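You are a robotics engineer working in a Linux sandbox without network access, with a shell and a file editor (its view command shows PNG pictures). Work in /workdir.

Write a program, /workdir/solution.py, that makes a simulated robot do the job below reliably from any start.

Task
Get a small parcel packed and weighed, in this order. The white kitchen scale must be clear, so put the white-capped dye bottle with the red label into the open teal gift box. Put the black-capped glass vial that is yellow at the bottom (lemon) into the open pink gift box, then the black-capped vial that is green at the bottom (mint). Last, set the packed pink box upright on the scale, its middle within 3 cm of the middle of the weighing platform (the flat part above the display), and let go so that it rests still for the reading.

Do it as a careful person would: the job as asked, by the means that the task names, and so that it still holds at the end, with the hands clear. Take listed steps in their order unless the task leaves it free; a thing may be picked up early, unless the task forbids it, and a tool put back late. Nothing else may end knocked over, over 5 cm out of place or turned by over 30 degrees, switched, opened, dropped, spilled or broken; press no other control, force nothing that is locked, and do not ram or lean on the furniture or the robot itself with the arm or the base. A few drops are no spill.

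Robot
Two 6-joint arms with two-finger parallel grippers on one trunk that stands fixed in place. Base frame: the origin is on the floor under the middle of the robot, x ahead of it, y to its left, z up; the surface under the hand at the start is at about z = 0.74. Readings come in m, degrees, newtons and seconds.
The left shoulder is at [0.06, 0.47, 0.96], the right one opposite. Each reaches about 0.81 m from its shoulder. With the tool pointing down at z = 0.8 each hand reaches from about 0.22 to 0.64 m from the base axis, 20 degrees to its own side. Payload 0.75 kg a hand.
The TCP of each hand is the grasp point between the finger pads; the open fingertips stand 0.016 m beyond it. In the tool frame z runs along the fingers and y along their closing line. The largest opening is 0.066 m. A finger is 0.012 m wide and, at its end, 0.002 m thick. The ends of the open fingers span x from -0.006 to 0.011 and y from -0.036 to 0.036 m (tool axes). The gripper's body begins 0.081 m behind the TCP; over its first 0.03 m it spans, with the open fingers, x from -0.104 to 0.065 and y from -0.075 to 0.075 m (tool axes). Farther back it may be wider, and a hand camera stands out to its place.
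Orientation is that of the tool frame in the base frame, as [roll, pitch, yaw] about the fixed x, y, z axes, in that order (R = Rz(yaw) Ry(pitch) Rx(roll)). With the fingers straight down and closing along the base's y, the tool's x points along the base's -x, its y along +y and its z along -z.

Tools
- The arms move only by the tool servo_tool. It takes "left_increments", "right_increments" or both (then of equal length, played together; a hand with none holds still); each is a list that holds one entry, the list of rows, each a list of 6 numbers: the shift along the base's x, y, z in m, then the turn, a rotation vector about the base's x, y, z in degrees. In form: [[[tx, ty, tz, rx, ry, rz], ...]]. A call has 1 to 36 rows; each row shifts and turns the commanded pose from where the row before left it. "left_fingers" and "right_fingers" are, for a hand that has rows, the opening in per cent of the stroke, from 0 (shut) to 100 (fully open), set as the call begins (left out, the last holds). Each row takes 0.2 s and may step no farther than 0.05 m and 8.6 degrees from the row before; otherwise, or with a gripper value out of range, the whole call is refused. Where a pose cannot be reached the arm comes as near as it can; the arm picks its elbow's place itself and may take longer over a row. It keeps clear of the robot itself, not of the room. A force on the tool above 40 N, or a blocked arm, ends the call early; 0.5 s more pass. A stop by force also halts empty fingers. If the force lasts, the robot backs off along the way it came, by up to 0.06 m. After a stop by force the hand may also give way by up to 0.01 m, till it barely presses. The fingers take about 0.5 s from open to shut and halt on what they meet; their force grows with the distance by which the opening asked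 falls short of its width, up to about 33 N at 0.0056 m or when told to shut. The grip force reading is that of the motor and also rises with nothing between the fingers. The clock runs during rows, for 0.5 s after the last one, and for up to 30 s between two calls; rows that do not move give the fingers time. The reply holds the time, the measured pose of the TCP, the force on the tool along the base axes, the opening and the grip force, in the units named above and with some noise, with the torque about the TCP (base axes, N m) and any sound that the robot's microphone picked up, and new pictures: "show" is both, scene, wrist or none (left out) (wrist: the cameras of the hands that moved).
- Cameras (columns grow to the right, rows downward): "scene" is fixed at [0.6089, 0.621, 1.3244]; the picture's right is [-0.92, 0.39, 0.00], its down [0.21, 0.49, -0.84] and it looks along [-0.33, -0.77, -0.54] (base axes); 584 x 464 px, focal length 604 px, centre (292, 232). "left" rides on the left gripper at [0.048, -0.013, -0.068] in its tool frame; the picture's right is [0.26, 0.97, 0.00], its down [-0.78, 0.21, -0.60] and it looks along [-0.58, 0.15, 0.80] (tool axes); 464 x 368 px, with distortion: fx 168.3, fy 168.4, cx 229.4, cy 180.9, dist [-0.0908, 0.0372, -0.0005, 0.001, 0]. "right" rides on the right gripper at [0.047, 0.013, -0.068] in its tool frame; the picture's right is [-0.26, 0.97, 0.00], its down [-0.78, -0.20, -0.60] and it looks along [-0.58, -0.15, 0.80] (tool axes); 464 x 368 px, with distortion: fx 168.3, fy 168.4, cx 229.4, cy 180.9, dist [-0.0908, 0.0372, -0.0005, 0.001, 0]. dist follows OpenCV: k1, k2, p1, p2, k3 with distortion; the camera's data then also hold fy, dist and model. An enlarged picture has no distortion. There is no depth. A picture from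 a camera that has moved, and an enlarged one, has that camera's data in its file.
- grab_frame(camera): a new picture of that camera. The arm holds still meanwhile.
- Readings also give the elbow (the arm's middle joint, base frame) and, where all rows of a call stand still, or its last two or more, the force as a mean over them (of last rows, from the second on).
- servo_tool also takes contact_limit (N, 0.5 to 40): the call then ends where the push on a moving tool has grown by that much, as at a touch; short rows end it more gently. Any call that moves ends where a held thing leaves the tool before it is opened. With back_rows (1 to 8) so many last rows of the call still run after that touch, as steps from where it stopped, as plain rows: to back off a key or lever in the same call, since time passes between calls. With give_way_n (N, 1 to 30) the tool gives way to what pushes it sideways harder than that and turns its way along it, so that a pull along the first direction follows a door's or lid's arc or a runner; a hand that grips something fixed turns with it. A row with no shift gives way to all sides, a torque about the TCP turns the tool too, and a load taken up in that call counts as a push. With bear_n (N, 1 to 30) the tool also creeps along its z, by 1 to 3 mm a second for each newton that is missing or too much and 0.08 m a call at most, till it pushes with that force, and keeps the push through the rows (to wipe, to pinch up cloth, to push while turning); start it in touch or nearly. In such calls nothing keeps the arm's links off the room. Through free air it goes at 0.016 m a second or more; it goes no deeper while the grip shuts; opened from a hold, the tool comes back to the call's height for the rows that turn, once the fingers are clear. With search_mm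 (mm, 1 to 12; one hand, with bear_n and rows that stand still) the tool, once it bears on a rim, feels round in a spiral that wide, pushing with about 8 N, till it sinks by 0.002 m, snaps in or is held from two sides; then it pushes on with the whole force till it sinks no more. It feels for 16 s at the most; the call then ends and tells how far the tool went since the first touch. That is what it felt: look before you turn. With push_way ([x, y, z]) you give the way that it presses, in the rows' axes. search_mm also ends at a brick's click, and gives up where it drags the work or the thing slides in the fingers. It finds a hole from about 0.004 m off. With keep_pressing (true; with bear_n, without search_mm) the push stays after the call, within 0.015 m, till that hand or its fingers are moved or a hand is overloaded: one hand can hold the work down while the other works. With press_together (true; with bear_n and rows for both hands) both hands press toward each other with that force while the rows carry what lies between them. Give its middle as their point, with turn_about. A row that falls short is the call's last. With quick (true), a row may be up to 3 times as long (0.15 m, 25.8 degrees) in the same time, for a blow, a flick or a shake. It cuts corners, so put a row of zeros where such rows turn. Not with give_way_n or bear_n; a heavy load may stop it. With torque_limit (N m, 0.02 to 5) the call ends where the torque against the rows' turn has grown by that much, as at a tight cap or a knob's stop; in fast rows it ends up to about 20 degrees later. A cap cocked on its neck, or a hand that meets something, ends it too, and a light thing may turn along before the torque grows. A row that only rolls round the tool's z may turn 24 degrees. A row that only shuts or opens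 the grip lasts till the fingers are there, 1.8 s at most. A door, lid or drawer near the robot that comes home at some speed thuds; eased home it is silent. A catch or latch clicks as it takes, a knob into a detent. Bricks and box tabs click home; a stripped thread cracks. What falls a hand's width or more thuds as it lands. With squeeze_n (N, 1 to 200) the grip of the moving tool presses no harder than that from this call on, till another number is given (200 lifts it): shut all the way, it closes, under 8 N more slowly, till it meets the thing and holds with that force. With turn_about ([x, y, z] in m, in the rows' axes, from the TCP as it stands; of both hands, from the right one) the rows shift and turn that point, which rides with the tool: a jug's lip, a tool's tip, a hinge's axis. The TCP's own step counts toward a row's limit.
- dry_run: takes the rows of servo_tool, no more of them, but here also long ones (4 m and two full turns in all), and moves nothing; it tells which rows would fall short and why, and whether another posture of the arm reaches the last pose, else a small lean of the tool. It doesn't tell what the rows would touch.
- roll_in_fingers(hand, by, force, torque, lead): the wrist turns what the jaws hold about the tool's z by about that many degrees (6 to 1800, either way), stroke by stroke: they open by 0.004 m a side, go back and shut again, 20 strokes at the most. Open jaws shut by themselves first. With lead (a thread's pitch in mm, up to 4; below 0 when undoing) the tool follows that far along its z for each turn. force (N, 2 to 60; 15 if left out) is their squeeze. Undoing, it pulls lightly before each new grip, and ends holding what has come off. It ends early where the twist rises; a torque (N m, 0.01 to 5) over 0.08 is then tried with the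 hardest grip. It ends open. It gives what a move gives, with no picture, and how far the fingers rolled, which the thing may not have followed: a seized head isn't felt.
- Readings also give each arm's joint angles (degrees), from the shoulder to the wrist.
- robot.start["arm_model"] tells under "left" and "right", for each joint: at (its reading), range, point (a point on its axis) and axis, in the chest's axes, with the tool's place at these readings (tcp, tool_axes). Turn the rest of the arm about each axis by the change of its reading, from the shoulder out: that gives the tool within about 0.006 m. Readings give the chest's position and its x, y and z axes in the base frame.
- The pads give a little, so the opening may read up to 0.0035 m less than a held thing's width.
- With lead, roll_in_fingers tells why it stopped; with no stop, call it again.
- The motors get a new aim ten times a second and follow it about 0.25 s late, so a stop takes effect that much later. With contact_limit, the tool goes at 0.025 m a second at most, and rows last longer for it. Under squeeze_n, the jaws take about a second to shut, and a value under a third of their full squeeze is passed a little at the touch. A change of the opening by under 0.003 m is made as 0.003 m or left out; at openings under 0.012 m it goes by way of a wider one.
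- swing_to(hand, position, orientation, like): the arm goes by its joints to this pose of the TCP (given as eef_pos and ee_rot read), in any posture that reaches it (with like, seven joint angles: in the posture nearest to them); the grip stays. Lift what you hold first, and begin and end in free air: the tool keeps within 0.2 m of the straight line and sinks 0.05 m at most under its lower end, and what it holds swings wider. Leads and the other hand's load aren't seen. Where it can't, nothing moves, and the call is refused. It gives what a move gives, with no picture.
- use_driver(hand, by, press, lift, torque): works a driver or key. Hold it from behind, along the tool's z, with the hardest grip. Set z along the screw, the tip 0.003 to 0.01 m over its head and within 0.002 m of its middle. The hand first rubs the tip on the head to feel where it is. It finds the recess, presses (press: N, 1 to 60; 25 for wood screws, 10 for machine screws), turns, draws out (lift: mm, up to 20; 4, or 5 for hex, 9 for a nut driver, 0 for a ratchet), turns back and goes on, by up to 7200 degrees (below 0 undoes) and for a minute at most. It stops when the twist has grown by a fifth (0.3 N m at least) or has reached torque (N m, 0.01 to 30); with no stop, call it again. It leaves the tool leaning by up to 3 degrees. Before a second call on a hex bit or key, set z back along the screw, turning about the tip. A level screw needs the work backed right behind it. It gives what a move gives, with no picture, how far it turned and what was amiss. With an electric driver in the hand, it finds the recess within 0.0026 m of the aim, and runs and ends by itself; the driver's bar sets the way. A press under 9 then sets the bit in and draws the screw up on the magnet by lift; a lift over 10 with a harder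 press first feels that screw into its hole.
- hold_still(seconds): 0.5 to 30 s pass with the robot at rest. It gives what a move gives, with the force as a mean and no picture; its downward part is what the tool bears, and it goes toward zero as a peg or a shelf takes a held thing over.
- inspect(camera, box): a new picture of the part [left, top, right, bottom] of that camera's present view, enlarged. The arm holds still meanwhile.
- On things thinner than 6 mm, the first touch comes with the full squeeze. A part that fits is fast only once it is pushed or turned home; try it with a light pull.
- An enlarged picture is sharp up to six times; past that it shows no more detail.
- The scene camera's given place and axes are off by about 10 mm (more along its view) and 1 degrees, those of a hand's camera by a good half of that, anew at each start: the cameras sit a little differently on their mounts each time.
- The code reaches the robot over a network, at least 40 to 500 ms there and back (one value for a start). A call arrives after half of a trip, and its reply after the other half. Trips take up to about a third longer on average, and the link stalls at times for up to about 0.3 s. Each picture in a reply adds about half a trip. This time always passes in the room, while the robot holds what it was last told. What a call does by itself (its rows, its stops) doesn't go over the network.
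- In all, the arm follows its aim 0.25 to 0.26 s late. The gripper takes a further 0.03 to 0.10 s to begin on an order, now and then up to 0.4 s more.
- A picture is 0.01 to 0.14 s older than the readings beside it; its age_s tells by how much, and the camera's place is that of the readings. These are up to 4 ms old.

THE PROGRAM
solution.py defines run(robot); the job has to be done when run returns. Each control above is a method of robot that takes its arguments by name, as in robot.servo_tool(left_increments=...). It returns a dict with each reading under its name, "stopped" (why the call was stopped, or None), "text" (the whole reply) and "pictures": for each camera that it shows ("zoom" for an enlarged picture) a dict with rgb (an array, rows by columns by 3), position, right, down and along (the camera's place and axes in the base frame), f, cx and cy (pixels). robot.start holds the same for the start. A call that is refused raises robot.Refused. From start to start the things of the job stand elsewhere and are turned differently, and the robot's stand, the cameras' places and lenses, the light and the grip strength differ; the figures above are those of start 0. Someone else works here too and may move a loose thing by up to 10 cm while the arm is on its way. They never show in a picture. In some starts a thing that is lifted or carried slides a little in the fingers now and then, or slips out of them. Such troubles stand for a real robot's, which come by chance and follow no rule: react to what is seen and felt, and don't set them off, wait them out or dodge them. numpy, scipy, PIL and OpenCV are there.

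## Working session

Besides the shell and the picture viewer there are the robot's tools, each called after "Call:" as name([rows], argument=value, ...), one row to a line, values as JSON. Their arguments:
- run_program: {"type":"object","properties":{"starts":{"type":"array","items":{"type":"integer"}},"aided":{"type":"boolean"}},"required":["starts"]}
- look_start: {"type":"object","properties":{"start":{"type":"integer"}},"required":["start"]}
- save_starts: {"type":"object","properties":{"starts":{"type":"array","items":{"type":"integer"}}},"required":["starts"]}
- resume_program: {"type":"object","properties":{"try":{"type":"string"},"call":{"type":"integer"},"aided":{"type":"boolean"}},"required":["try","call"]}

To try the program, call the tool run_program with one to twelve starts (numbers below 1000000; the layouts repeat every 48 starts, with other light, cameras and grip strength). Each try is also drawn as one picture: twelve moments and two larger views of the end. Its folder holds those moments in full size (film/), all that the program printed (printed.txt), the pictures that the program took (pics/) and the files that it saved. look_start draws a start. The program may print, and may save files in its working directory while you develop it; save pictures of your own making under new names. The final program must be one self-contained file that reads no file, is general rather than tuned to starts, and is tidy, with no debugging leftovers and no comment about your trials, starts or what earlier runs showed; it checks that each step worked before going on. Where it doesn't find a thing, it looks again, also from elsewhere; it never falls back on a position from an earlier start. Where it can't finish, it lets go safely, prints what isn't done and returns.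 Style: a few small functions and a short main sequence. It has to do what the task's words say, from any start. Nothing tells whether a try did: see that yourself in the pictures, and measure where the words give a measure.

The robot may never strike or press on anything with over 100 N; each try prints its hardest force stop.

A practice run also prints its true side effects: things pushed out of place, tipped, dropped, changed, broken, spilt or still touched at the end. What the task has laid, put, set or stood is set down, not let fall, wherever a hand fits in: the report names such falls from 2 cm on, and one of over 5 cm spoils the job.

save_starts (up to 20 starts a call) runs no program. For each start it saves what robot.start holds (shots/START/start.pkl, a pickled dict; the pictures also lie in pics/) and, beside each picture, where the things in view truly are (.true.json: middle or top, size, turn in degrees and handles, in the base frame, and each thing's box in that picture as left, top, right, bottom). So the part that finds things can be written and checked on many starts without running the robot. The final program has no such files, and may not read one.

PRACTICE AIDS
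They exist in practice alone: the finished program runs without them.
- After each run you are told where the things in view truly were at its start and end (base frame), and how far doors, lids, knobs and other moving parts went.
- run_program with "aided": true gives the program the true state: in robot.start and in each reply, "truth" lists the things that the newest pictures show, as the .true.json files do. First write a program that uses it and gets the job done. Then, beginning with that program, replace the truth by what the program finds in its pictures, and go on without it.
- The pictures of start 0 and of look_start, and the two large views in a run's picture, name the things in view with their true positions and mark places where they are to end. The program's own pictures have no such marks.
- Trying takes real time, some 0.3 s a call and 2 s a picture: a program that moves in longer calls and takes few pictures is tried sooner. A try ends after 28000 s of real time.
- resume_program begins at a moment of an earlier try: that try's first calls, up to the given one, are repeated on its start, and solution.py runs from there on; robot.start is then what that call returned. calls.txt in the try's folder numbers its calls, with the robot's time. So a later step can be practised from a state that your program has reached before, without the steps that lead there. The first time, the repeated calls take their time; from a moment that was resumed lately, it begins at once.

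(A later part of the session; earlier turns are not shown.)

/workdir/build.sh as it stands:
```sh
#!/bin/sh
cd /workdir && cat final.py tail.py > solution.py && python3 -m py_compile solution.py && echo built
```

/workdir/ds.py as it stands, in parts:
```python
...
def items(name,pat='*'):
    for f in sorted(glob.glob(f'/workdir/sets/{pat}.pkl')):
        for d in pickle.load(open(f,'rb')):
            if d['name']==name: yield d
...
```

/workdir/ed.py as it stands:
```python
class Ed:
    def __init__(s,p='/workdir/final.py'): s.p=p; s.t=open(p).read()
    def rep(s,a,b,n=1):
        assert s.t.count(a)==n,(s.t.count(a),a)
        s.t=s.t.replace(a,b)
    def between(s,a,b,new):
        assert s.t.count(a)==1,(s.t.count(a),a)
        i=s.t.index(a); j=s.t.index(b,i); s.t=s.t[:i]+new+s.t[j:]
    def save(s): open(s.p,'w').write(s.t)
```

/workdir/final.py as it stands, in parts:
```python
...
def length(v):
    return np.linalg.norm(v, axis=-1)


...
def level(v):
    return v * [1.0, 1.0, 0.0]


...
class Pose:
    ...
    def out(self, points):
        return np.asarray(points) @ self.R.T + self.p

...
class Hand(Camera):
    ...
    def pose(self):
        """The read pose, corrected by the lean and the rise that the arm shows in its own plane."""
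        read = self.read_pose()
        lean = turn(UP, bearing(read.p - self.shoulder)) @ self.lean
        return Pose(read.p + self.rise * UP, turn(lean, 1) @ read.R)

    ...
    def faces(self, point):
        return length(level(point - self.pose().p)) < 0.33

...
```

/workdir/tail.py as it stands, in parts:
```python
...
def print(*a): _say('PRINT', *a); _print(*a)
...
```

```bash
cd /workdir && for r in 11 12; do grep  "PLAN\|PLACE\|GRIP\|TOUCH\|PRINT\|TRUTH\|CARRY\|LYING\|None$" runs/012_start$r/dev.txt | cut -c1-150 | head -60; echo; done
```

```text
[12] PLAN dye bottle left head-72 tilt24 1.3s
[16] PLAN dye bottle left head-72 tilt24 1.2s
[25] GRIP dye bottle 0.0235 [3.5 1.7 8.6]
[25] PLACE dye bottle 0.23 [0.606 0.173 0.818] head-32 fall 0
[28] PLACE dye bottle 0.34 [0.611 0.158 0.82 ] head-32 fall 0
[30] PLACE dye bottle 0.36 [0.608 0.155 0.819] head-32 fall 0
[36] TOUCH dye bottle [-2.4 -1.   0.1]
[41] PLAN lemon vial right head60 tilt24 2.0s
[47] PLAN lemon vial right head60 tilt24 1.1s
[55] GRIP lemon vial 0.0185 [ 2.8 -2.2  6.8]
[55] PLACE lemon vial 0.49 [ 0.4   -0.08   0.807] head70 fall 0
[56] PRINT Trying again: the lemon vial has slipped out
[58] SPOT right pink box None
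[66] SPOT scene lemon vial m1.00 s1.00 [ 0.551 -0.018  0.751] LYING [4. 5. 0.]
[66] PLAN lemon vial right head81 tilt34 2.9s
[69] SPOT right pink box None
[70] SPOT right lemon vial m0.95 s1.00 [ 0.55  -0.031  0.753] LYING [ 1. -8.  2.]
[70] PLAN lemon vial right head86 tilt32 5.1s
[73] SPOT right lemon vial m1.00 s1.00 [ 0.549 -0.023  0.75 ] LYING [ 1. -0. -1.]
[76] SPOT right teal box None
[76] SPOT right lemon vial m1.00 s1.00 [ 0.55  -0.022  0.751] LYING [ 1.  1. -0.]
[79] TRUTH moved lemon vial [0.552, -0.052, 0.75] -> [0.551, -0.05, 0.75] [0.737, 0.764] 91
[79] GRIP lemon vial 0.0186 [ 5.4  0.6 10.5]
[79] PLACE lemon vial 0.22 [ 0.392 -0.098  0.779] head15 fall 0.008
[83] PLACE lemon vial 0.18 [ 0.369 -0.112  0.783] head15 fall 0.008
[85] PLACE lemon vial 0.17 [ 0.369 -0.114  0.783] head15 fall 0.008
[89] TRUTH moved lemon vial [0.358, -0.115, 0.775] -> [0.351, -0.117, 0.754] [0.74, 0.768] 91
[98] SPOT right lemon vial m0.61 s1.00 [ 0.384 -0.111  0.753] LYING [ 4. -2. -1.]
[98] PLAN mint vial right head36 tilt12 1.6s
[102] PLAN mint vial right head12 tilt12 1.5s
[109] GRIP mint vial 0.0168 [3.  0.2 9.6]
[109] PLACE mint vial 0.22 [ 0.418 -0.097  0.802] head22 fall 0
[110] PRINT Trying again: the mint vial has slipped out
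[111] TRUTH moved mint vial [0.469, -0.294, 0.769] -> [0.466, -0.292, 0.768] [0.74, 0.795] 0
[113] PLAN mint vial right head48 tilt12 1.7s
[117] PLAN mint vial right head48 tilt12 1.6s
[124] GRIP mint vial 0.0186 [ 3.2 -1.6  9.1]
[124] PLACE mint vial 0.21 [ 0.42  -0.098  0.803] head18 fall 0
[128] SPOT right lemon vial m0.94 s0.54 [ 0.382 -0.106  0.752] LYING [ 3.  4. -2.]
[128] PLACE mint vial 0.19 [ 0.408 -0.099  0.805] head18 fall 0
[131] SPOT right lemon vial m0.97 s0.40 [ 0.38  -0.106  0.752] LYING [ 1.  3. -2.]
[131] PLACE mint vial 0.14 [ 0.407 -0.099  0.804] head18 fall 0
[139] TOUCH mint vial [ 1.5 -0.  -0.5]
[144] PLAN pink box left head-75 tilt32 0.2s
[150] PLAN pink box left head-67 tilt32 0.0s
[158] TRUTH moved lemon vial [0.351, -0.117, 0.754] -> [0.349, -0.118, 0.755] [0.74, 0.769] 92
[158] TRUTH moved pink box [0.371, -0.11, 0.788] -> [0.369, -0.111, 0.789] [0.74, 0.839] 1
[158] TRUTH moved mint vial [0.4, -0.1, 0.772] -> [0.398, -0.101, 0.773] [0.745, 0.801] 1
[158] GRIP pink box 0.0022 [3.  1.3 9.3]
[158] PLACE pink box 0.20 [0.392 0.033 0.847] head-7 fall 0
[158] CARRY 0.882
[162] PLACE pink box 0.18 [0.392 0.033 0.847] head-7 fall 0
[178] TOUCH pink box [ 2.5 -2.9  1.5]
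[179] TRUTH moved pink box [0.409, 0.093, 0.808] -> [0.409, 0.094, 0.806] [0.758, 0.855] 0
[179] TRUTH moved mint vial [0.415, 0.123, 0.792] -> [0.415, 0.123, 0.79] [0.762, 0.817] 0
[182] SPOT left scale None
[183] PRINT The parcel is packed and stands on the scale.

[12] PLAN dye bottle left head12 tilt28 0.9s
[16] PLAN dye bottle left head12 tilt28 0.8s
[24] GRIP dye bottle 0.0218 [ 1.1 -2.   6.2]
[24] PLACE dye bottle 0.48 [0.633 0.19  0.817] head2 fall 0
[27] PLACE dye bottle 0.50 [0.628 0.2   0.817] head2 fall 0
[30] PLACE dye bottle 0.47 [0.628 0.2   0.817] head2 fall 0
[37] TOUCH dye bottle [1.8 0.4 1.4]
[42] PLAN lemon vial left head-48 tilt16 1.2s
[46] PLAN lemon vial left head-48 tilt16 1.4s
[56] GRIP lemon vial 0.0199 [ 2.7 -1.2  6.8]
[56] PLACE lemon vial 0.10 [ 0.318 -0.025  0.802] head-48 fall 0
[57] PRINT Trying again: the lemon vial has slipped out
[60] PLAN lemon vial left head-12 tilt16 1.4s
[64] PLAN lemon vial left head-12 tilt16 1.5s
[73] GRIP lemon vial 0.0174 [ 4.  -0.6  8.2]
[73] PLACE lemon vial 0.09 [ 0.342 -0.048  0.804] head-52 fall 0
[74] PRINT Trying again: the lemon vial has slipped out
[76] SPOT left pink box None
[79] PLAN lemon vial left head-84 tilt16 1.5s
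[83] PLAN lemon vial left head-84 tilt16 1.2s
[92] GRIP lemon vial 0.0172 [ 3.9 -0.5  8.9]
[92] PLACE lemon vial 0.08 [ 0.334 -0.044  0.808] head-44 fall 0
[95] PLACE lemon vial 0.11 [ 0.327 -0.041  0.803] head-54 fall 0
[97] PLACE lemon vial 0.08 [ 0.331 -0.03   0.804] head-44 fall 0
[99] PLACE lemon vial 0.08 [ 0.331 -0.029  0.804] head-44 fall 0
[108] TOUCH lemon vial [ 2.   0.6 -3. ]
[113] PLAN mint vial right head36 tilt0 1.7s
[118] PLAN mint vial right head36 tilt0 1.6s
[126] GRIP mint vial 0.0166 [1.8 1.6 9.5]
[126] PLACE mint vial 0.24 [ 0.316 -0.061  0.802] head46 fall 0
[129] PLACE mint vial 0.18 [ 0.32  -0.078  0.808] head46 fall 0
[131] PLACE mint vial 0.28 [ 0.314 -0.073  0.808] head46 fall 0
[139] TOUCH mint vial [ 0.8 -0.7 -1.4]
[143] PLAN pink box left head-44 tilt16 0.1s
[149] PLAN pink box left head-46 tilt12 0.0s
[158] TRUTH moved lemon vial [0.326, -0.035, 0.772] -> [0.328, -0.034, 0.772] [0.744, 0.799] 0
[158] GRIP pink box 0.002 [ 2.6 -0.2  6.8]
[158] PLACE pink box 0.04 [0.362 0.27  0.849] head-6 fall 0
[158] CARRY 0.884
[162] PLACE pink box 0.02 [0.362 0.27  0.849] head-6 fall 0
[175] TOUCH pink box [ 2.8 -0.1  3.4]
[179] SPOT left scale None
[180] PRINT The parcel is packed and stands on the scale.
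```

```bash
cd /workdir && python3 t34.py teal_box:012_start16:125 teal_box:012_start12:146 pink_box:012_start11:58 pink_box:012_start12:76; grep "^\[5[5-8]\]" runs/012_start11/dev.txt | cut -c1-200;  grep "^\[5[6-8]\]\|^\[7[3-6]\]" runs/012_start12/dev.txt | cut -c1-200
```

```text
[55]   mv r [0. 0. 0.] 0d 0.0 -> [532.2 -25.6 795.5] F [7. 6. 6.] gap 0.0185 t77 
[55] GRIP lemon vial 0.0185 [ 2.8 -2.2  6.8]
[55] PLACE lemon vial 0.49 [ 0.4   -0.08   0.807] head70 fall 0
[56]   mv r [  0.    0.  171.8] 9d  -> [529.5 -25.5 900.7] F [7. 5. 2.] gap 0.0 t80 stopped in row 7 (right hand): the held thing left the tool; the commanded pose is now the measured one
[56] PRINT Trying again: the lemon vial has slipped out
[57]   mv r [ 0.   0.  66.6] 4d  -> [528.8 -23.7 946.8] F [12. 12. -2.] gap 0.0 t81 
[58]  fit right pink box m0.00 s0.00 None [ 0.389 -0.111  0.745] err [18. -1.  5.] tilt [0. 0.] yaw25
[58]  search pink box 0.12 [0.26] 0.0s
[58]  fit right pink box m0.87 s0.33 None [0.43  0.027 0.746] err [ 60. 138.   6.] tilt [0.3 0.1] yaw-4
[58]  search pink box 0.3 [0.37, 0.34, 0.29, 0.23] 0.4s
[58]  fit right pink box m0.54 s0.51 False [ 0.664 -0.117  0.739] err [293.  -7.  -1.] tilt [-0.2  0.1] yaw-4
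[58]  fit right pink box m0.54 s0.51 False [ 0.664 -0.117  0.739] err [293.  -7.  -1.] tilt [-0.2  0.1] yaw-4
[58]  fit right pink box m0.13 s0.47 False [0.434 0.021 0.741] err [ 63. 131.   1.] tilt [0. 0.] yaw53
[58] SPOT right pink box None
[58]  fit right lemon vial m0.62 s0.50 None [ 0.533 -0.041  0.74 ] err [-19.  11.  20.] tilt [ 0.1 -0.1] yaw0
[58]  search lemon vial 0.12 [0.35, 0.34, 0.29, 0.28] 0.1s
[58]  fit right lemon vial m0.62 s0.50 None [ 0.533 -0.041  0.74 ] err [-19.  11.  20.] tilt [ 0.1 -0.1] yaw0
[58]  fit right lemon vial m0.62 s0.50 None [ 0.533 -0.041  0.74 ] err [-19.  11.  20.] tilt [ 0.1 -0.1] yaw0
[56]   mv l [0. 0. 0.] 0d 0.0 -> [486.   74.6 791.8] F [-3.  2.  5.] gap 0.0199 t64 
[56] GRIP lemon vial 0.0199 [ 2.7 -1.2  6.8]
[56] PLACE lemon vial 0.10 [ 0.318 -0.025  0.802] head-48 fall 0
[57]   mv l [  0.    0.  172.9] 0d  -> [481.9  77.3 889.4] F [ 1. -0.  0.] gap 0.0 t66 stopped in row 6 (left hand): the held thing left the tool; the commanded pose is now the measured one
[57] PRINT Trying again: the lemon vial has slipped out
[58]   mv l [ 0.   0.  75.3] 0d  -> [481.7  76.4 944.7] F [-1.  3. -8.] gap 0.0 t68 
[73]   mv l [0. 0. 0.] 0d 0.0 -> [482.8  88.4 794.6] F [-4.  4.  7.] gap 0.0174 t82 
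[73] GRIP lemon vial 0.0174 [ 4.  -0.6  8.2]
[73] PLACE lemon vial 0.09 [ 0.342 -0.048  0.804] head-52 fall 0
[74]   mv l [  0.    0.  170.1] 0d  -> [480.7  90.3 909.1] F [-5.  6. -2.] gap 0.0 t85 stopped in row 7 (left hand): the held thing left the tool; the commanded pose is now the measured one
[74] PRINT Trying again: the lemon vial has slipped out
[75]   mv l [ 0.   0.  55.6] 0d  -> [481.7  89.3 955.3] F [-7.  7. -7.] gap 0.0 t86 
[76]  fit left pink box m0.00 s0.00 None [ 0.325 -0.028  0.74 ] err [-6. 13.  0.] tilt [0. 0.] yaw44
[76]  search pink box 0.12 [0.12, 0.11] 0.0s
[76]  search pink box 0.3 [0.36, 0.25, 0.25, 0.22] 0.5s
[76]  fit left pink box m0.48 s0.28 None [0.381 0.181 0.758] err [ 50. 222.  19.] tilt [0. 0.] yaw-4
[76]  fit left pink box m0.48 s0.28 None [0.381 0.181 0.758] err [ 50. 222.  19.] tilt [0. 0.] yaw-4
[76]  fit left pink box m0.15 s0.15 None [0.658 0.201 0.74 ] err [327. 242.   0.] tilt [-0.   0.1] yaw52
[76] SPOT left pink box None
```

View /workdir/v/w.png

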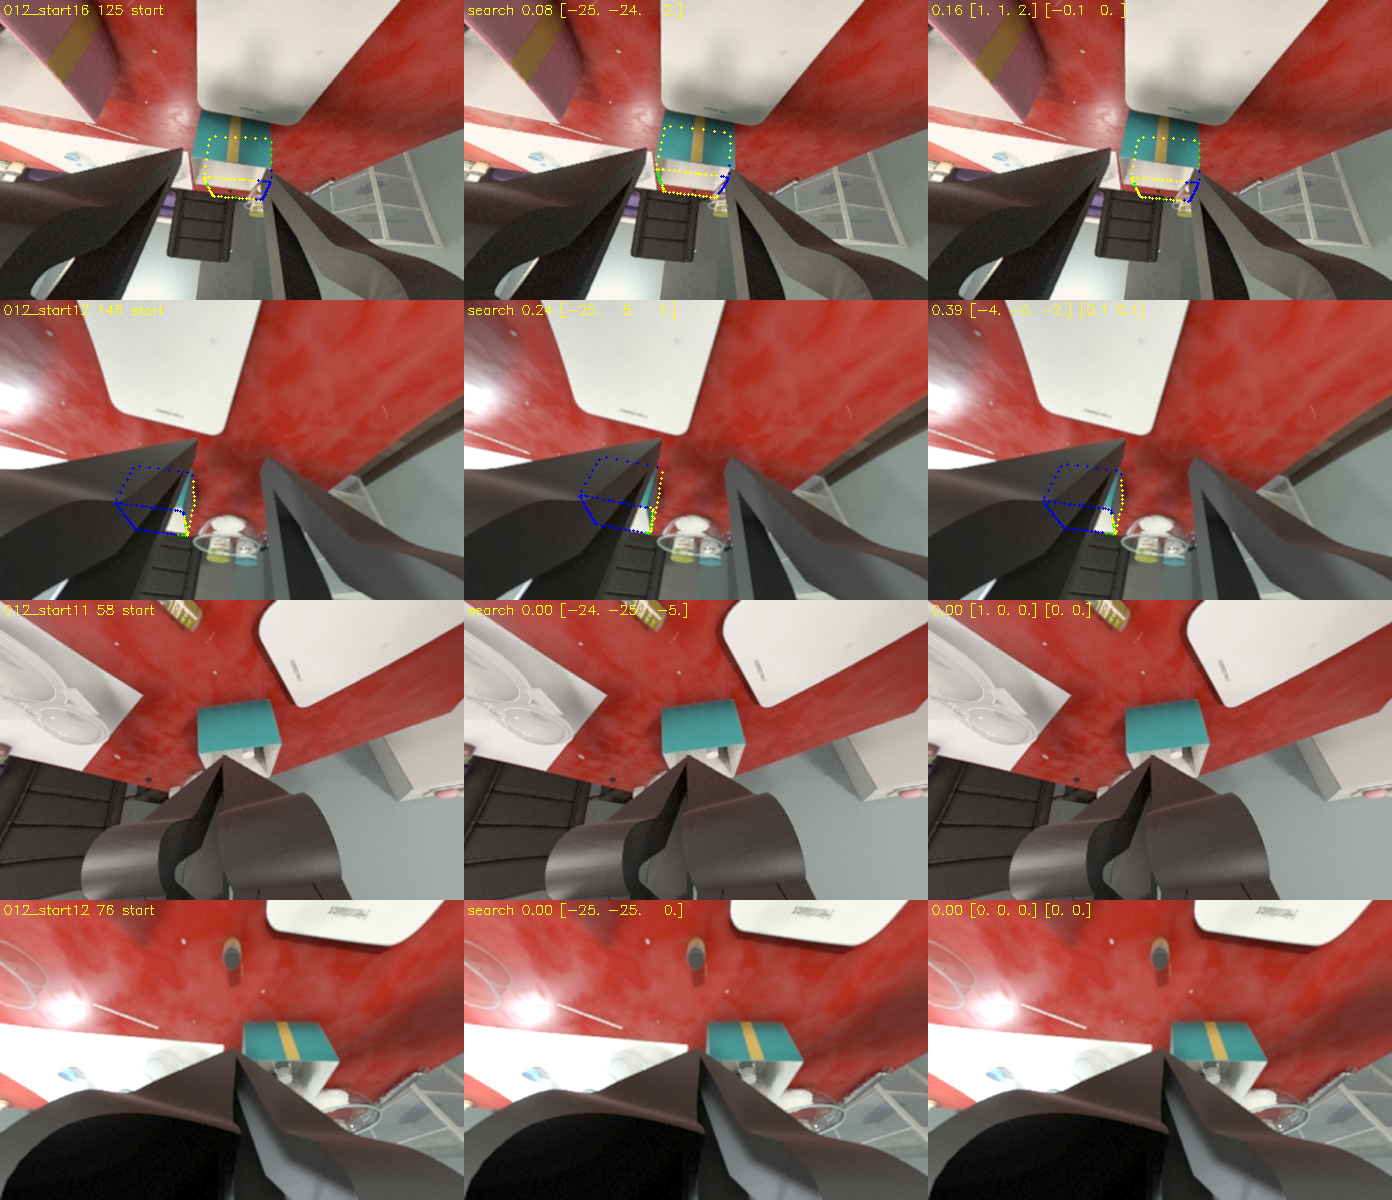

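```bash
cd /workdir && cat > t35.py <<'E'
import re,sys,glob,numpy as np
for f in sorted(glob.glob(f'runs/{sys.argv[1]}/dev.txt')):
    last={}
    for l in open(f):
        m=re.match(r'\[(\d+)\]   mv (\w) .*-> \[(.*?)\]',l)
        if m: last[m[2]]=np.array(m[3].split(),float)/1000
        m=re.match(r'\[(\d+)\] SPOT (\w+) (.*) m(\S+) s(\S+) \[(.*?)\] (LYING )?\[(.*?)\]',l)
        if m:
            e=np.array(m[8].split(),float); p=np.array(m[6].split(),float)
            if np.linalg.norm(e)>float(sys.argv[2]) and int(m[1])>13: print(f.split('/')[1],m[1],m[2],m[3],m[4],m[5],e,'dist',np.linalg.norm((p-last.get(m[2][0],p))[:2]).round(2))
E
python3 t35.py '012*' 24
```

```text
012_start11 60 right lemon vial 0.62 0.50 [-19.  11.  20.] dist 0.02
012_start16 19 left pink box 0.94 0.40 [ -3. -24.   1.] dist 0.27
012_start16 70 right teal box 0.70 0.52 [46.  5. -2.] dist 0.16
012_start16 125 left pink box 0.89 0.36 [-16. -23.  -0.] dist 0.23
012_start16 125 left teal box 0.88 0.82 [ -9. -26.  -6.] dist 0.23
012_start16 144 left teal box 1.00 0.35 [ -8. -24.  -2.] dist 0.17
012_start20 26 scene mint vial 0.81 1.00 [ 62. 241. -16.] dist 0.0
012_start20 244 right mint vial 0.96 1.00 [17. 18. -2.] dist 0.12
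012_start23 15 left teal box 0.77 0.91 [ 1. 25. -4.] dist 0.29
012_start23 19 left teal box 0.69 0.90 [ 2. 25. -1.] dist 0.25
012_start23 21 left teal box 0.52 0.93 [11. 29. -0.] dist 0.26
012_start23 107 left pink box 0.56 0.89 [ 32. -34.  10.] dist 0.34
012_start23 107 left teal box 0.58 0.46 [24.  5.  4.] dist 0.33
```

```bash
cd /workdir && python3 t34.py teal_box:012_start16:70 pink_box:012_start23:107 teal_box:012_start23:21; grep "^\[10[3-9]\]\|^\[11[0-3]\]" runs/012_start23/dev.txt | cut -c1-150
```

```text
[103]  fit right mint vial m0.86 s1.00 None [ 0.298 -0.149  0.742] err [ 7. -4. -1.] tilt [-1.3  0.9] yaw-1
[103] SPOT right mint vial m0.86 s1.00 [ 0.298 -0.149  0.742] [ 7. -4. -1.]
[103] PLAN pink box left head-109 tilt24 0.2s
[104]   mv r [ -91.6 -253.6   52.7] 66d  -> [ 203.2 -396.2 1016.2] F [8. 5. 2.] gap 0.0345 t163 
[105]   mv l [  98.2 -211.3  -64.3] 92d  -> [293.6 194.2 928.7] F [-8.  9. -1.] gap 0.0396 t167 
[106]   mv l [ 1.8 -4.6  6.9] 6d  -> [297.  185.4 935.4] F [ 3. -3.  2.] gap 0.0396 t168 
[107]  fit left pink box m0.56 s0.89 True [ 0.335 -0.155  0.75 ] err [ 32. -34.  10.] tilt [-1.1 -0.1] yaw72
[107]  search pink box 0.12 [0.47, 0.35, 0.19, 0.17] 0.1s
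[107]  fit left pink box m0.57 s0.93 True [ 0.339 -0.162  0.745] err [ 34. -41.   6.] tilt [-2.1 -0.7] yaw72
[107]  fit left pink box m0.48 s0.95 True [ 0.343 -0.173  0.743] err [ 40. -53.   4.] tilt [ 0.2 -0.6] yaw64
[107] SPOT left pink box m0.56 s0.89 [ 0.335 -0.155  0.75 ] [ 32. -34.  10.]
[107]  fit left teal box m0.58 s0.46 True [0.626 0.147 0.744] err [24.  5.  4.] tilt [1.1 0.7] yaw12
[107]  search teal box 0.12 [0.39, 0.37, 0.26, 0.24] 0.1s
[107]  fit left teal box m0.53 s0.45 True [0.632 0.143 0.741] err [30.  2.  2.] tilt [0.7 0.2] yaw16
[107]  fit left teal box m0.53 s0.45 True [0.632 0.143 0.741] err [30.  2.  2.] tilt [0.7 0.2] yaw16
[107]  fit left teal box m0.20 s0.55 True [0.581 0.027 0.742] err [ -22. -115.    2.] tilt [0.3 0.1] yaw36
[107] SPOT left teal box m0.58 s0.46 [0.626 0.147 0.744] [24.  5.  4.]
[107]  fit left scale m0.96 s0.83 True [0.346 0.143 0.752] err [ 6. -7. 12.] tilt [-0.7  2. ] yaw4
[107] SPOT left scale m0.96 s0.83 [0.346 0.143 0.752] [ 6. -7. 12.]
[108]   mv l [-1.060e+01 -2.779e+02  2.000e-01] 19d  -> [287.7 -90.6 931.7] F [0. 3. 4.] gap 0.0396 t173 
[109]   mv l [0. 0. 0.] 0d 51.515151515151516 -> [287.5 -90.9 931.7] F [-2.  5.  2.] gap 0.0337 t174 
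[110]  fit left pink box m0.99 s0.59 None [ 0.305 -0.123  0.753] err [ 3. -0. 14.] tilt [0.9 2.1] yaw73
[110] SPOT left pink box m0.99 s0.59 [ 0.305 -0.123  0.753] [ 3. -0. 14.]
[110] PLAN pink box left head-107 tilt24 0.1s
[111]   mv l [-43.4  -9.8   3.9] 3d  -> [243.9 -98.4 911.5] F [ 13. -27.  -1.] gap 0.0337 t176 
[112]   mv l [ 0.2 -2.3 24.1] 2d  -> [ 244.2 -101.   931.3] F [ 1. -2. -8.] gap 0.0337 t177 
[113]   mv l [ -0.1   0.3 -22.7] 1d  -> [ 243.4 -100.9  912.7] F [ 13. -27.  -0.] gap 0.0337 t178 
```

View /workdir/v/w.png

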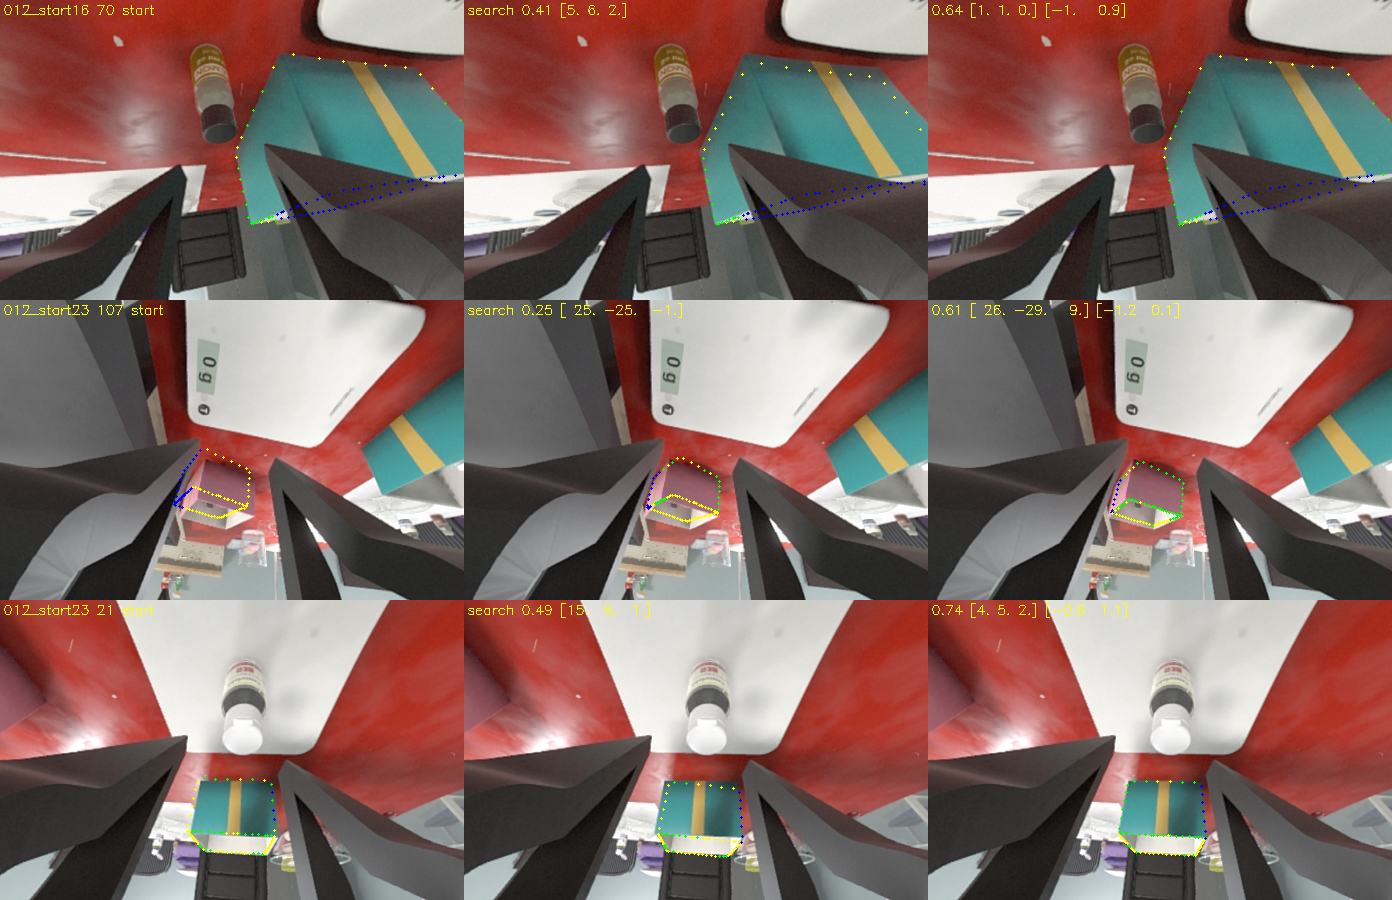

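```bash
cd /workdir && awk -F'[][]' '$2>=60 && $2<=73' runs/012_start16/dev.txt | cut -c1-150; python3 - <<'E'
from t19 import *
for d in items('teal box','012_start16'):
    if 60<=d['call']<=72: print(d['call'],d['known'],d['start'][0].round(3),d['fit'][0].round(3),round(d['fit'][2],2),d['truth']['centre'])
E
```

```text
[60]  fit left dye bottle m0.97 s0.76 None [0.622 0.118 0.763] err [-14. -18.   4.] tilt [-57.1   4.9] yaw175
[60] SPOT left dye bottle m0.97 s0.76 [0.622 0.118 0.763] LYING [-14. -18.   4.]
[60] PLAN lemon vial right head48 tilt28 1.5s
[61]   mv l [-297.1  275.6   48.4] 31d  -> [ 200.5  398.3 1026. ] F [ 8. -6.  5.] gap 0.0468 t164 
[62]   mv r [280.8 347.6 -63.9] 55d  -> [481.4 -50.  931.5] F [-15. -15.  -2.] gap 0.066 t168 
[63]   mv r [0. 0. 0.] 0d 66.66666666666666 -> [481.  -49.8 931.8] F [-15. -14.  -2.] gap 0.044 t169 
[64]  fit right teal box m0.80 s0.59 True [0.591 0.129 0.739] err [ 9. -6. -1.] tilt [0.6 0.8] yaw0
[64] SPOT right teal box m0.80 s0.59 [0.591 0.129 0.739] [ 9. -6. -1.]
[64]  fit right scale m1.00 s0.45 None [0.398 0.147 0.737] err [ 8. -3. -3.] tilt [-0.4  1.7] yaw-2
[64] SPOT right scale m1.00 s0.45 [0.398 0.147 0.737] [ 8. -3. -3.]
[65]  fit right lemon vial m0.88 s1.00 True [0.533 0.014 0.741] err [ 3. -5.  3.] tilt [-0.6  1.9] yaw0
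[65] SPOT right lemon vial m0.88 s1.00 [0.533 0.014 0.741] [ 3. -5.  3.]
[65] PLAN lemon vial right head24 tilt36 1.3s
[66]   mv r [49.4 64.5  9.7] 31d  -> [530.2  12.7 939.4] F [-14. -17.  -0.] gap 0.044 t174 
[67]   mv r [  0.2   2.  -70. ] 8d  -> [527.2  15.9 871.6] F [-17. -20.   0.] gap 0.044 t176 
[68]  fit right teal box m0.70 s0.75 True [0.586 0.133 0.738] err [ 2. -1. -1.] tilt [-0.4  1.2] yaw-0
[68] SPOT right teal box m0.70 s0.75 [0.586 0.133 0.738] [ 2. -1. -1.]
[68]  fit right lemon vial m0.97 s1.00 True [0.531 0.02  0.737] err [ 1. -0. -2.] tilt [-0.5  0.5] yaw0
[68] SPOT right lemon vial m0.97 s1.00 [0.531 0.02  0.737] [ 1. -0. -2.]
[69]   mv r [  1.5   3.3 -41.4] 1d  -> [528.3  18.9 828.5] F [-16. -19.   4.] gap 0.044 t177 
[70]  fit right teal box m0.61 s0.40 True [0.586 0.133 0.738] err [ 2. -1. -2.] tilt [-0.7  1.1] yaw-0
[70]  search teal box 0.12 [0.49, 0.38, 0.37, 0.34] 0.1s
[70]  fit right teal box m0.70 s0.52 True [0.629 0.139 0.738] err [46.  5. -2.] tilt [0.6 0.9] yaw10
[70] SPOT right teal box m0.70 s0.52 [0.629 0.139 0.738] [46.  5. -2.]
[70]  fit right lemon vial m0.99 s1.00 True [0.531 0.021 0.737] err [ 1.  1. -1.] tilt [0.  0.4] yaw0
[70] SPOT right lemon vial m0.99 s1.00 [0.531 0.021 0.737] [ 1.  1. -1.]
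[71]   mv r [  1.1   1.4 -28.2] 1d  -> [530.6  22.3 806.2] F [2. 4. 5.] gap 0.044 t179 
[72]   mv r [-1.2 -2.  -7.9] 1d  -> [529.3  20.7 794.9] F [ -9. -10.   3.] gap 0.044 t180 
[73]   mv r [0. 0. 0.] 0d 0.0 -> [529.2  20.3 794.5] F [ -9. -11.   5.] gap 0.0186 t181 
[73] GRIP lemon vial 0.0186 [ 0.7 -0.   5.1]
[73] PLACE lemon vial 1.17 [ 0.389 -0.122  0.801] head-6 fall 0
64 True [0.577 0.117 0.742] [0.591 0.129 0.739] 0.8 [0.583, 0.135, 0.788]
68 True [0.591 0.129 0.739] [0.586 0.133 0.738] 0.7 [0.583, 0.135, 0.788]
70 True [0.586 0.133 0.738] [0.586 0.133 0.738] 0.61 [0.583, 0.135, 0.788]
70 False [0.635 0.144 0.74 ] [0.629 0.139 0.738] 0.7 [0.583, 0.135, 0.788]
```

```bash
cd /workdir && python3 - <<'E'
from ed import Ed
e=Ed()
e.rep("if not best or fit.worth > 1.1 * best.worth:","if not best or fit.match > best.match + 0.12:")
e.rep('''    def faces(self, point):
        return length(level(point - self.pose().p)) < 0.33
''','''    def range_to(self, thing):
        return length(level(thing.pose.p - self.pose().p))
''')
e.rep("hand.faces(other.pose.p) and","hand.range_to(other) < 0.25 and")
e.rep("hand.faces(thing.pose.p)]","hand.range_to(thing) < 0.33]")
e.save()
E
./build.sh; cat > t36.py <<'E'
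import re,sys,glob,numpy as np
for f in sorted(glob.glob(f'runs/{sys.argv[1]}/dev.txt')):
    L=open(f).read().split('\n'); out=[]
    for l in L:
        m=re.match(r'\[(\d+)\] TRUTH moved (.*?) \[(.*?)\] -> \[(.*?)\]',l)
        if m:
            a,b=(np.array(m[i].split(','),float) for i in(3,4)); d=np.linalg.norm((a-b)[:2])
            if d>.015: out.append(f'{m[1]}:{m[2]} {d*1000:.0f}mm dz{(b-a)[2]*1000:.0f}')
        if 'PRINT Try' in l or 'PRINT Stop' in l: out.append(l.replace('PRINT Trying again: the ','').replace('] ',':')[1:])
    if out: print(f.split('/')[1],' | '.join(out))
E
python3 t36.py '*'
```

```text
built
008_start0 153:PRINT Stopped, as the lemon vial can't be found. Not done: lemon vial to pink box; mint vial to pink box; pink box to scale
009_start0 152:left hand was stopped: stopped in row 1 (left hand): the held thing left the tool; the commanded pose is now the measured one | 152:PRINT Stopped, as the left hand was stopped: stopped in row 1 (left hand): the held thing left the tool; the commanded pose is now the measured one. Not done: pink box to scale
009_start1 67:right hand was stopped: stopped in row 5 (right hand): the held thing left the tool; the commanded pose is now the measured one | 67:PRINT Stopped, as the right hand was stopped: stopped in row 5 (right hand): the held thing left the tool; the commanded pose is now the measured one. Not done: lemon vial to pink box; mint vial to pink box; pink box to scale
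009_start6 154:lemon vial 202mm dz1 | 154:mint vial 168mm dz3
010_start0 152:teal box 217mm dz67 | 153:teal box 217mm dz-67 | 153:teal box 217mm dz58 | 154:teal box 217mm dz-58 | 154:teal box 217mm dz57 | 155:teal box 217mm dz-57 | 155:teal box 221mm dz18 | 156:teal box 221mm dz-18 | 156:teal box 221mm dz18 | 157:teal box 221mm dz-18 | 157:teal box 220mm dz18 | 158:teal box 220mm dz-18 | 158:teal box 220mm dz18 | 159:teal box 220mm dz-18 | 159:teal box 219mm dz18 | 160:teal box 219mm dz-18 | 160:teal box 219mm dz18 | 161:teal box 219mm dz-18 | 161:teal box 219mm dz18 | 162:teal box 219mm dz-18 | 162:teal box 219mm dz18 | 163:teal box 219mm dz-18 | 163:teal box 219mm dz18 | 164:teal box 219mm dz-18 | 164:teal box 219mm dz18
010_start1 22:dye bottle isn't where it was | 42:dye bottle isn't where it was | 301:teal box 245mm dz80 | 302:teal box 245mm dz-80 | 302:teal box 242mm dz56 | 303:teal box 242mm dz-56 | 303:teal box 243mm dz56 | 304:teal box 243mm dz-56 | 304:teal box 243mm dz56 | 305:teal box 243mm dz-56 | 305:teal box 242mm dz48 | 306:teal box 242mm dz-48 | 306:teal box 242mm dz33 | 307:teal box 242mm dz-33 | 307:teal box 242mm dz29 | 308:teal box 242mm dz-29 | 308:teal box 242mm dz26 | 309:teal box 242mm dz-26 | 309:teal box 242mm dz23 | 310:teal box 242mm dz-23 | 310:teal box 241mm dz21 | 311:teal box 241mm dz-21 | 311:teal box 241mm dz20 | 312:teal box 241mm dz-20 | 312:teal box 241mm dz19 | 313:teal box 241mm dz-19 | 313:teal box 242mm dz18 | 314:teal box 242mm dz-18 | 314:teal box 241mm dz18 | 315:teal box 241mm dz-18 | 315:teal box 241mm dz18 | 316:teal box 241mm dz-18 | 316:teal box 241mm dz18 | 317:teal box 241mm dz-18 | 317:teal box 241mm dz18 | 318:teal box 241mm dz-18 | 318:teal box 241mm dz18 | 319:teal box 241mm dz-18 | 319:teal box 241mm dz18 | 320:teal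 box 241mm dz-18 | 320:teal box 241mm dz18 | 321:teal box 241mm dz-18 | 321:teal box 241mm dz18 | 322:teal box 241mm dz-18 | 322:teal box 241mm dz18 | 323:teal box 241mm dz-18 | 323:teal box 241mm dz18 | 324:teal box 241mm dz-18 | 324:teal box 241mm dz18 | 325:teal box 241mm dz-18 | 325:teal box 241mm dz18 | 326:teal box 241mm dz-18 | 326:teal box 241mm dz18 | 327:teal box 241mm dz-18 | 327:teal box 241mm dz18 | 328:teal box 241mm dz-18 | 328:teal box 241mm dz18 | 329:teal box 241mm dz-18 | 329:teal box 241mm dz18 | 330:teal box 241mm dz-18 | 330:teal box 239mm dz18 | 331:teal box 239mm dz-18 | 331:teal box 243mm dz59 | 332:teal box 243mm dz-59 | 332:teal box 225mm dz66 | 333:teal box 225mm dz-66 | 333:teal box 225mm dz66 | 334:teal box 225mm dz-66 | 334:teal box 225mm dz66 | 335:teal box 225mm dz-66 | 335:teal box 222mm dz36 | 336:teal box 222mm dz-36 | 336:teal box 225mm dz29 | 337:teal box 225mm dz-29 | 337:teal box 225mm dz26 | 338:teal box 225mm dz-26 | 338:teal box 225mm dz23 | 339:teal box 225mm dz-23 | 339:teal box 225mm dz20 | 340:teal box 225mm dz-20 | 340:teal box 226mm dz19 | 341:teal box 226mm dz-19 | 341:teal box 225mm dz18 | 342:teal box 225mm dz-18 | 342:teal box 225mm dz18 | 343:teal box 225mm dz-18 | 343:teal box 225mm dz18 | 344:teal box 225mm dz-18 | 344:teal box 225mm dz18 | 345:teal box 225mm dz-18 | 345:teal box 225mm dz18 | 346:teal box 225mm dz-18 | 346:teal box 225mm dz18
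010_start19 68:pink box isn't where it was | 101:pink box isn't where it was | 219:pink box has moved | 227:pink box has moved | 235:pink box has moved | 243:pink box has moved | 251:pink box has moved | 260:pink box has moved | 268:pink box has moved | 277:pink box has moved | 285:pink box has moved | 285:PRINT Stopped, as the pink box doesn't get to the scale. Not done: pink box to scale
010_start3 30:PRINT Stopped, as the scale can't be found. Not done: dye bottle to teal box; lemon vial to pink box; mint vial to pink box; pink box to scale
010_start5 33:dye bottle isn't where it was | 57:dye bottle isn't where it was | 82:dye bottle isn't where it was | 106:dye bottle isn't where it was
010_start7 29:PRINT Trying again: there's no way in sight to bring the dye bottle to the teal box | 37:PRINT Trying again: there's no way in sight to bring the dye bottle to the teal box | 45:PRINT Trying again: there's no way in sight to bring the dye bottle to the teal box | 53:PRINT Trying again: there's no way in sight to bring the dye bottle to the teal box | 61:PRINT Trying again: there's no way in sight to bring the dye bottle to the teal box | 69:PRINT Trying again: there's no way in sight to bring the dye bottle to the teal box | 77:PRINT Trying again: there's no way in sight to bring the dye bottle to the teal box | 85:PRINT Trying again: there's no way in sight to bring the dye bottle to the teal box | 99:PRINT Trying again: there's no way in sight to bring the dye bottle to the teal box | 99:PRINT Stopped, as the dye bottle doesn't get to the teal box. Not done: dye bottle to teal box; lemon vial to pink box; mint vial to pink box; pink box to scale
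011_start10 91:mint vial has slipped out | 111:mint vial has slipped out
011_start26 90:mint vial isn't where it was | 182:pink box has moved
011_start4 89:mint vial has slipped out
011_start6 145:teal box 164mm dz69 | 146:teal box 164mm dz-69 | 146:teal box 164mm dz69 | 147:teal box 164mm dz-69 | 147:teal box 164mm dz69 | 148:teal box 164mm dz-69
012_start11 56:lemon vial has slipped out | 110:mint vial has slipped out
012_start12 57:lemon vial has slipped out | 74:lemon vial has slipped out
012_start16 24:dye bottle has slipped out | 56:dye bottle 21mm dz-34
012_start20 93:mint vial isn't where it was
```

```bash
cd /workdir && ls && wc -l final.py solution.py tail.py && cat build.sh && ls runs | tail -5
```

```text
__pycache__
a.txt
b.txt
build.sh
ds.py
ed.py
final.py
final_v1.py
final_v2.py
head.py
maps.py
mkset.py
mont.py
ov.py
pics
replay.py
runs
sets
shots
solution.py
start0
stats.py
t1.py
t10.py
t11.py
t12.py
t13.py
t14.py
t15.py
t16.py
t17.py
t18.py
t19.py
t2.py
t20.py
t21.py
t22.py
t23.py
t24.py
t25.py
t26.py
t27.py
t28.py
t29.py
t3.py
t30.py
t31.py
t32.py
t33.py
t34.py
t35.py
t36.py
t4.py
t5.py
t6.py
t7.py
t8.py
t9.py
tab.py
tail.py
v
vis.py
  1135 final.py
  1194 solution.py
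    59 tail.py
  2388 total
#!/bin/sh
cd /workdir && cat final.py tail.py > solution.py && python3 -m py_compile solution.py && echo built
012_start22
012_start23
012_start25
012_start28
012_start8
```

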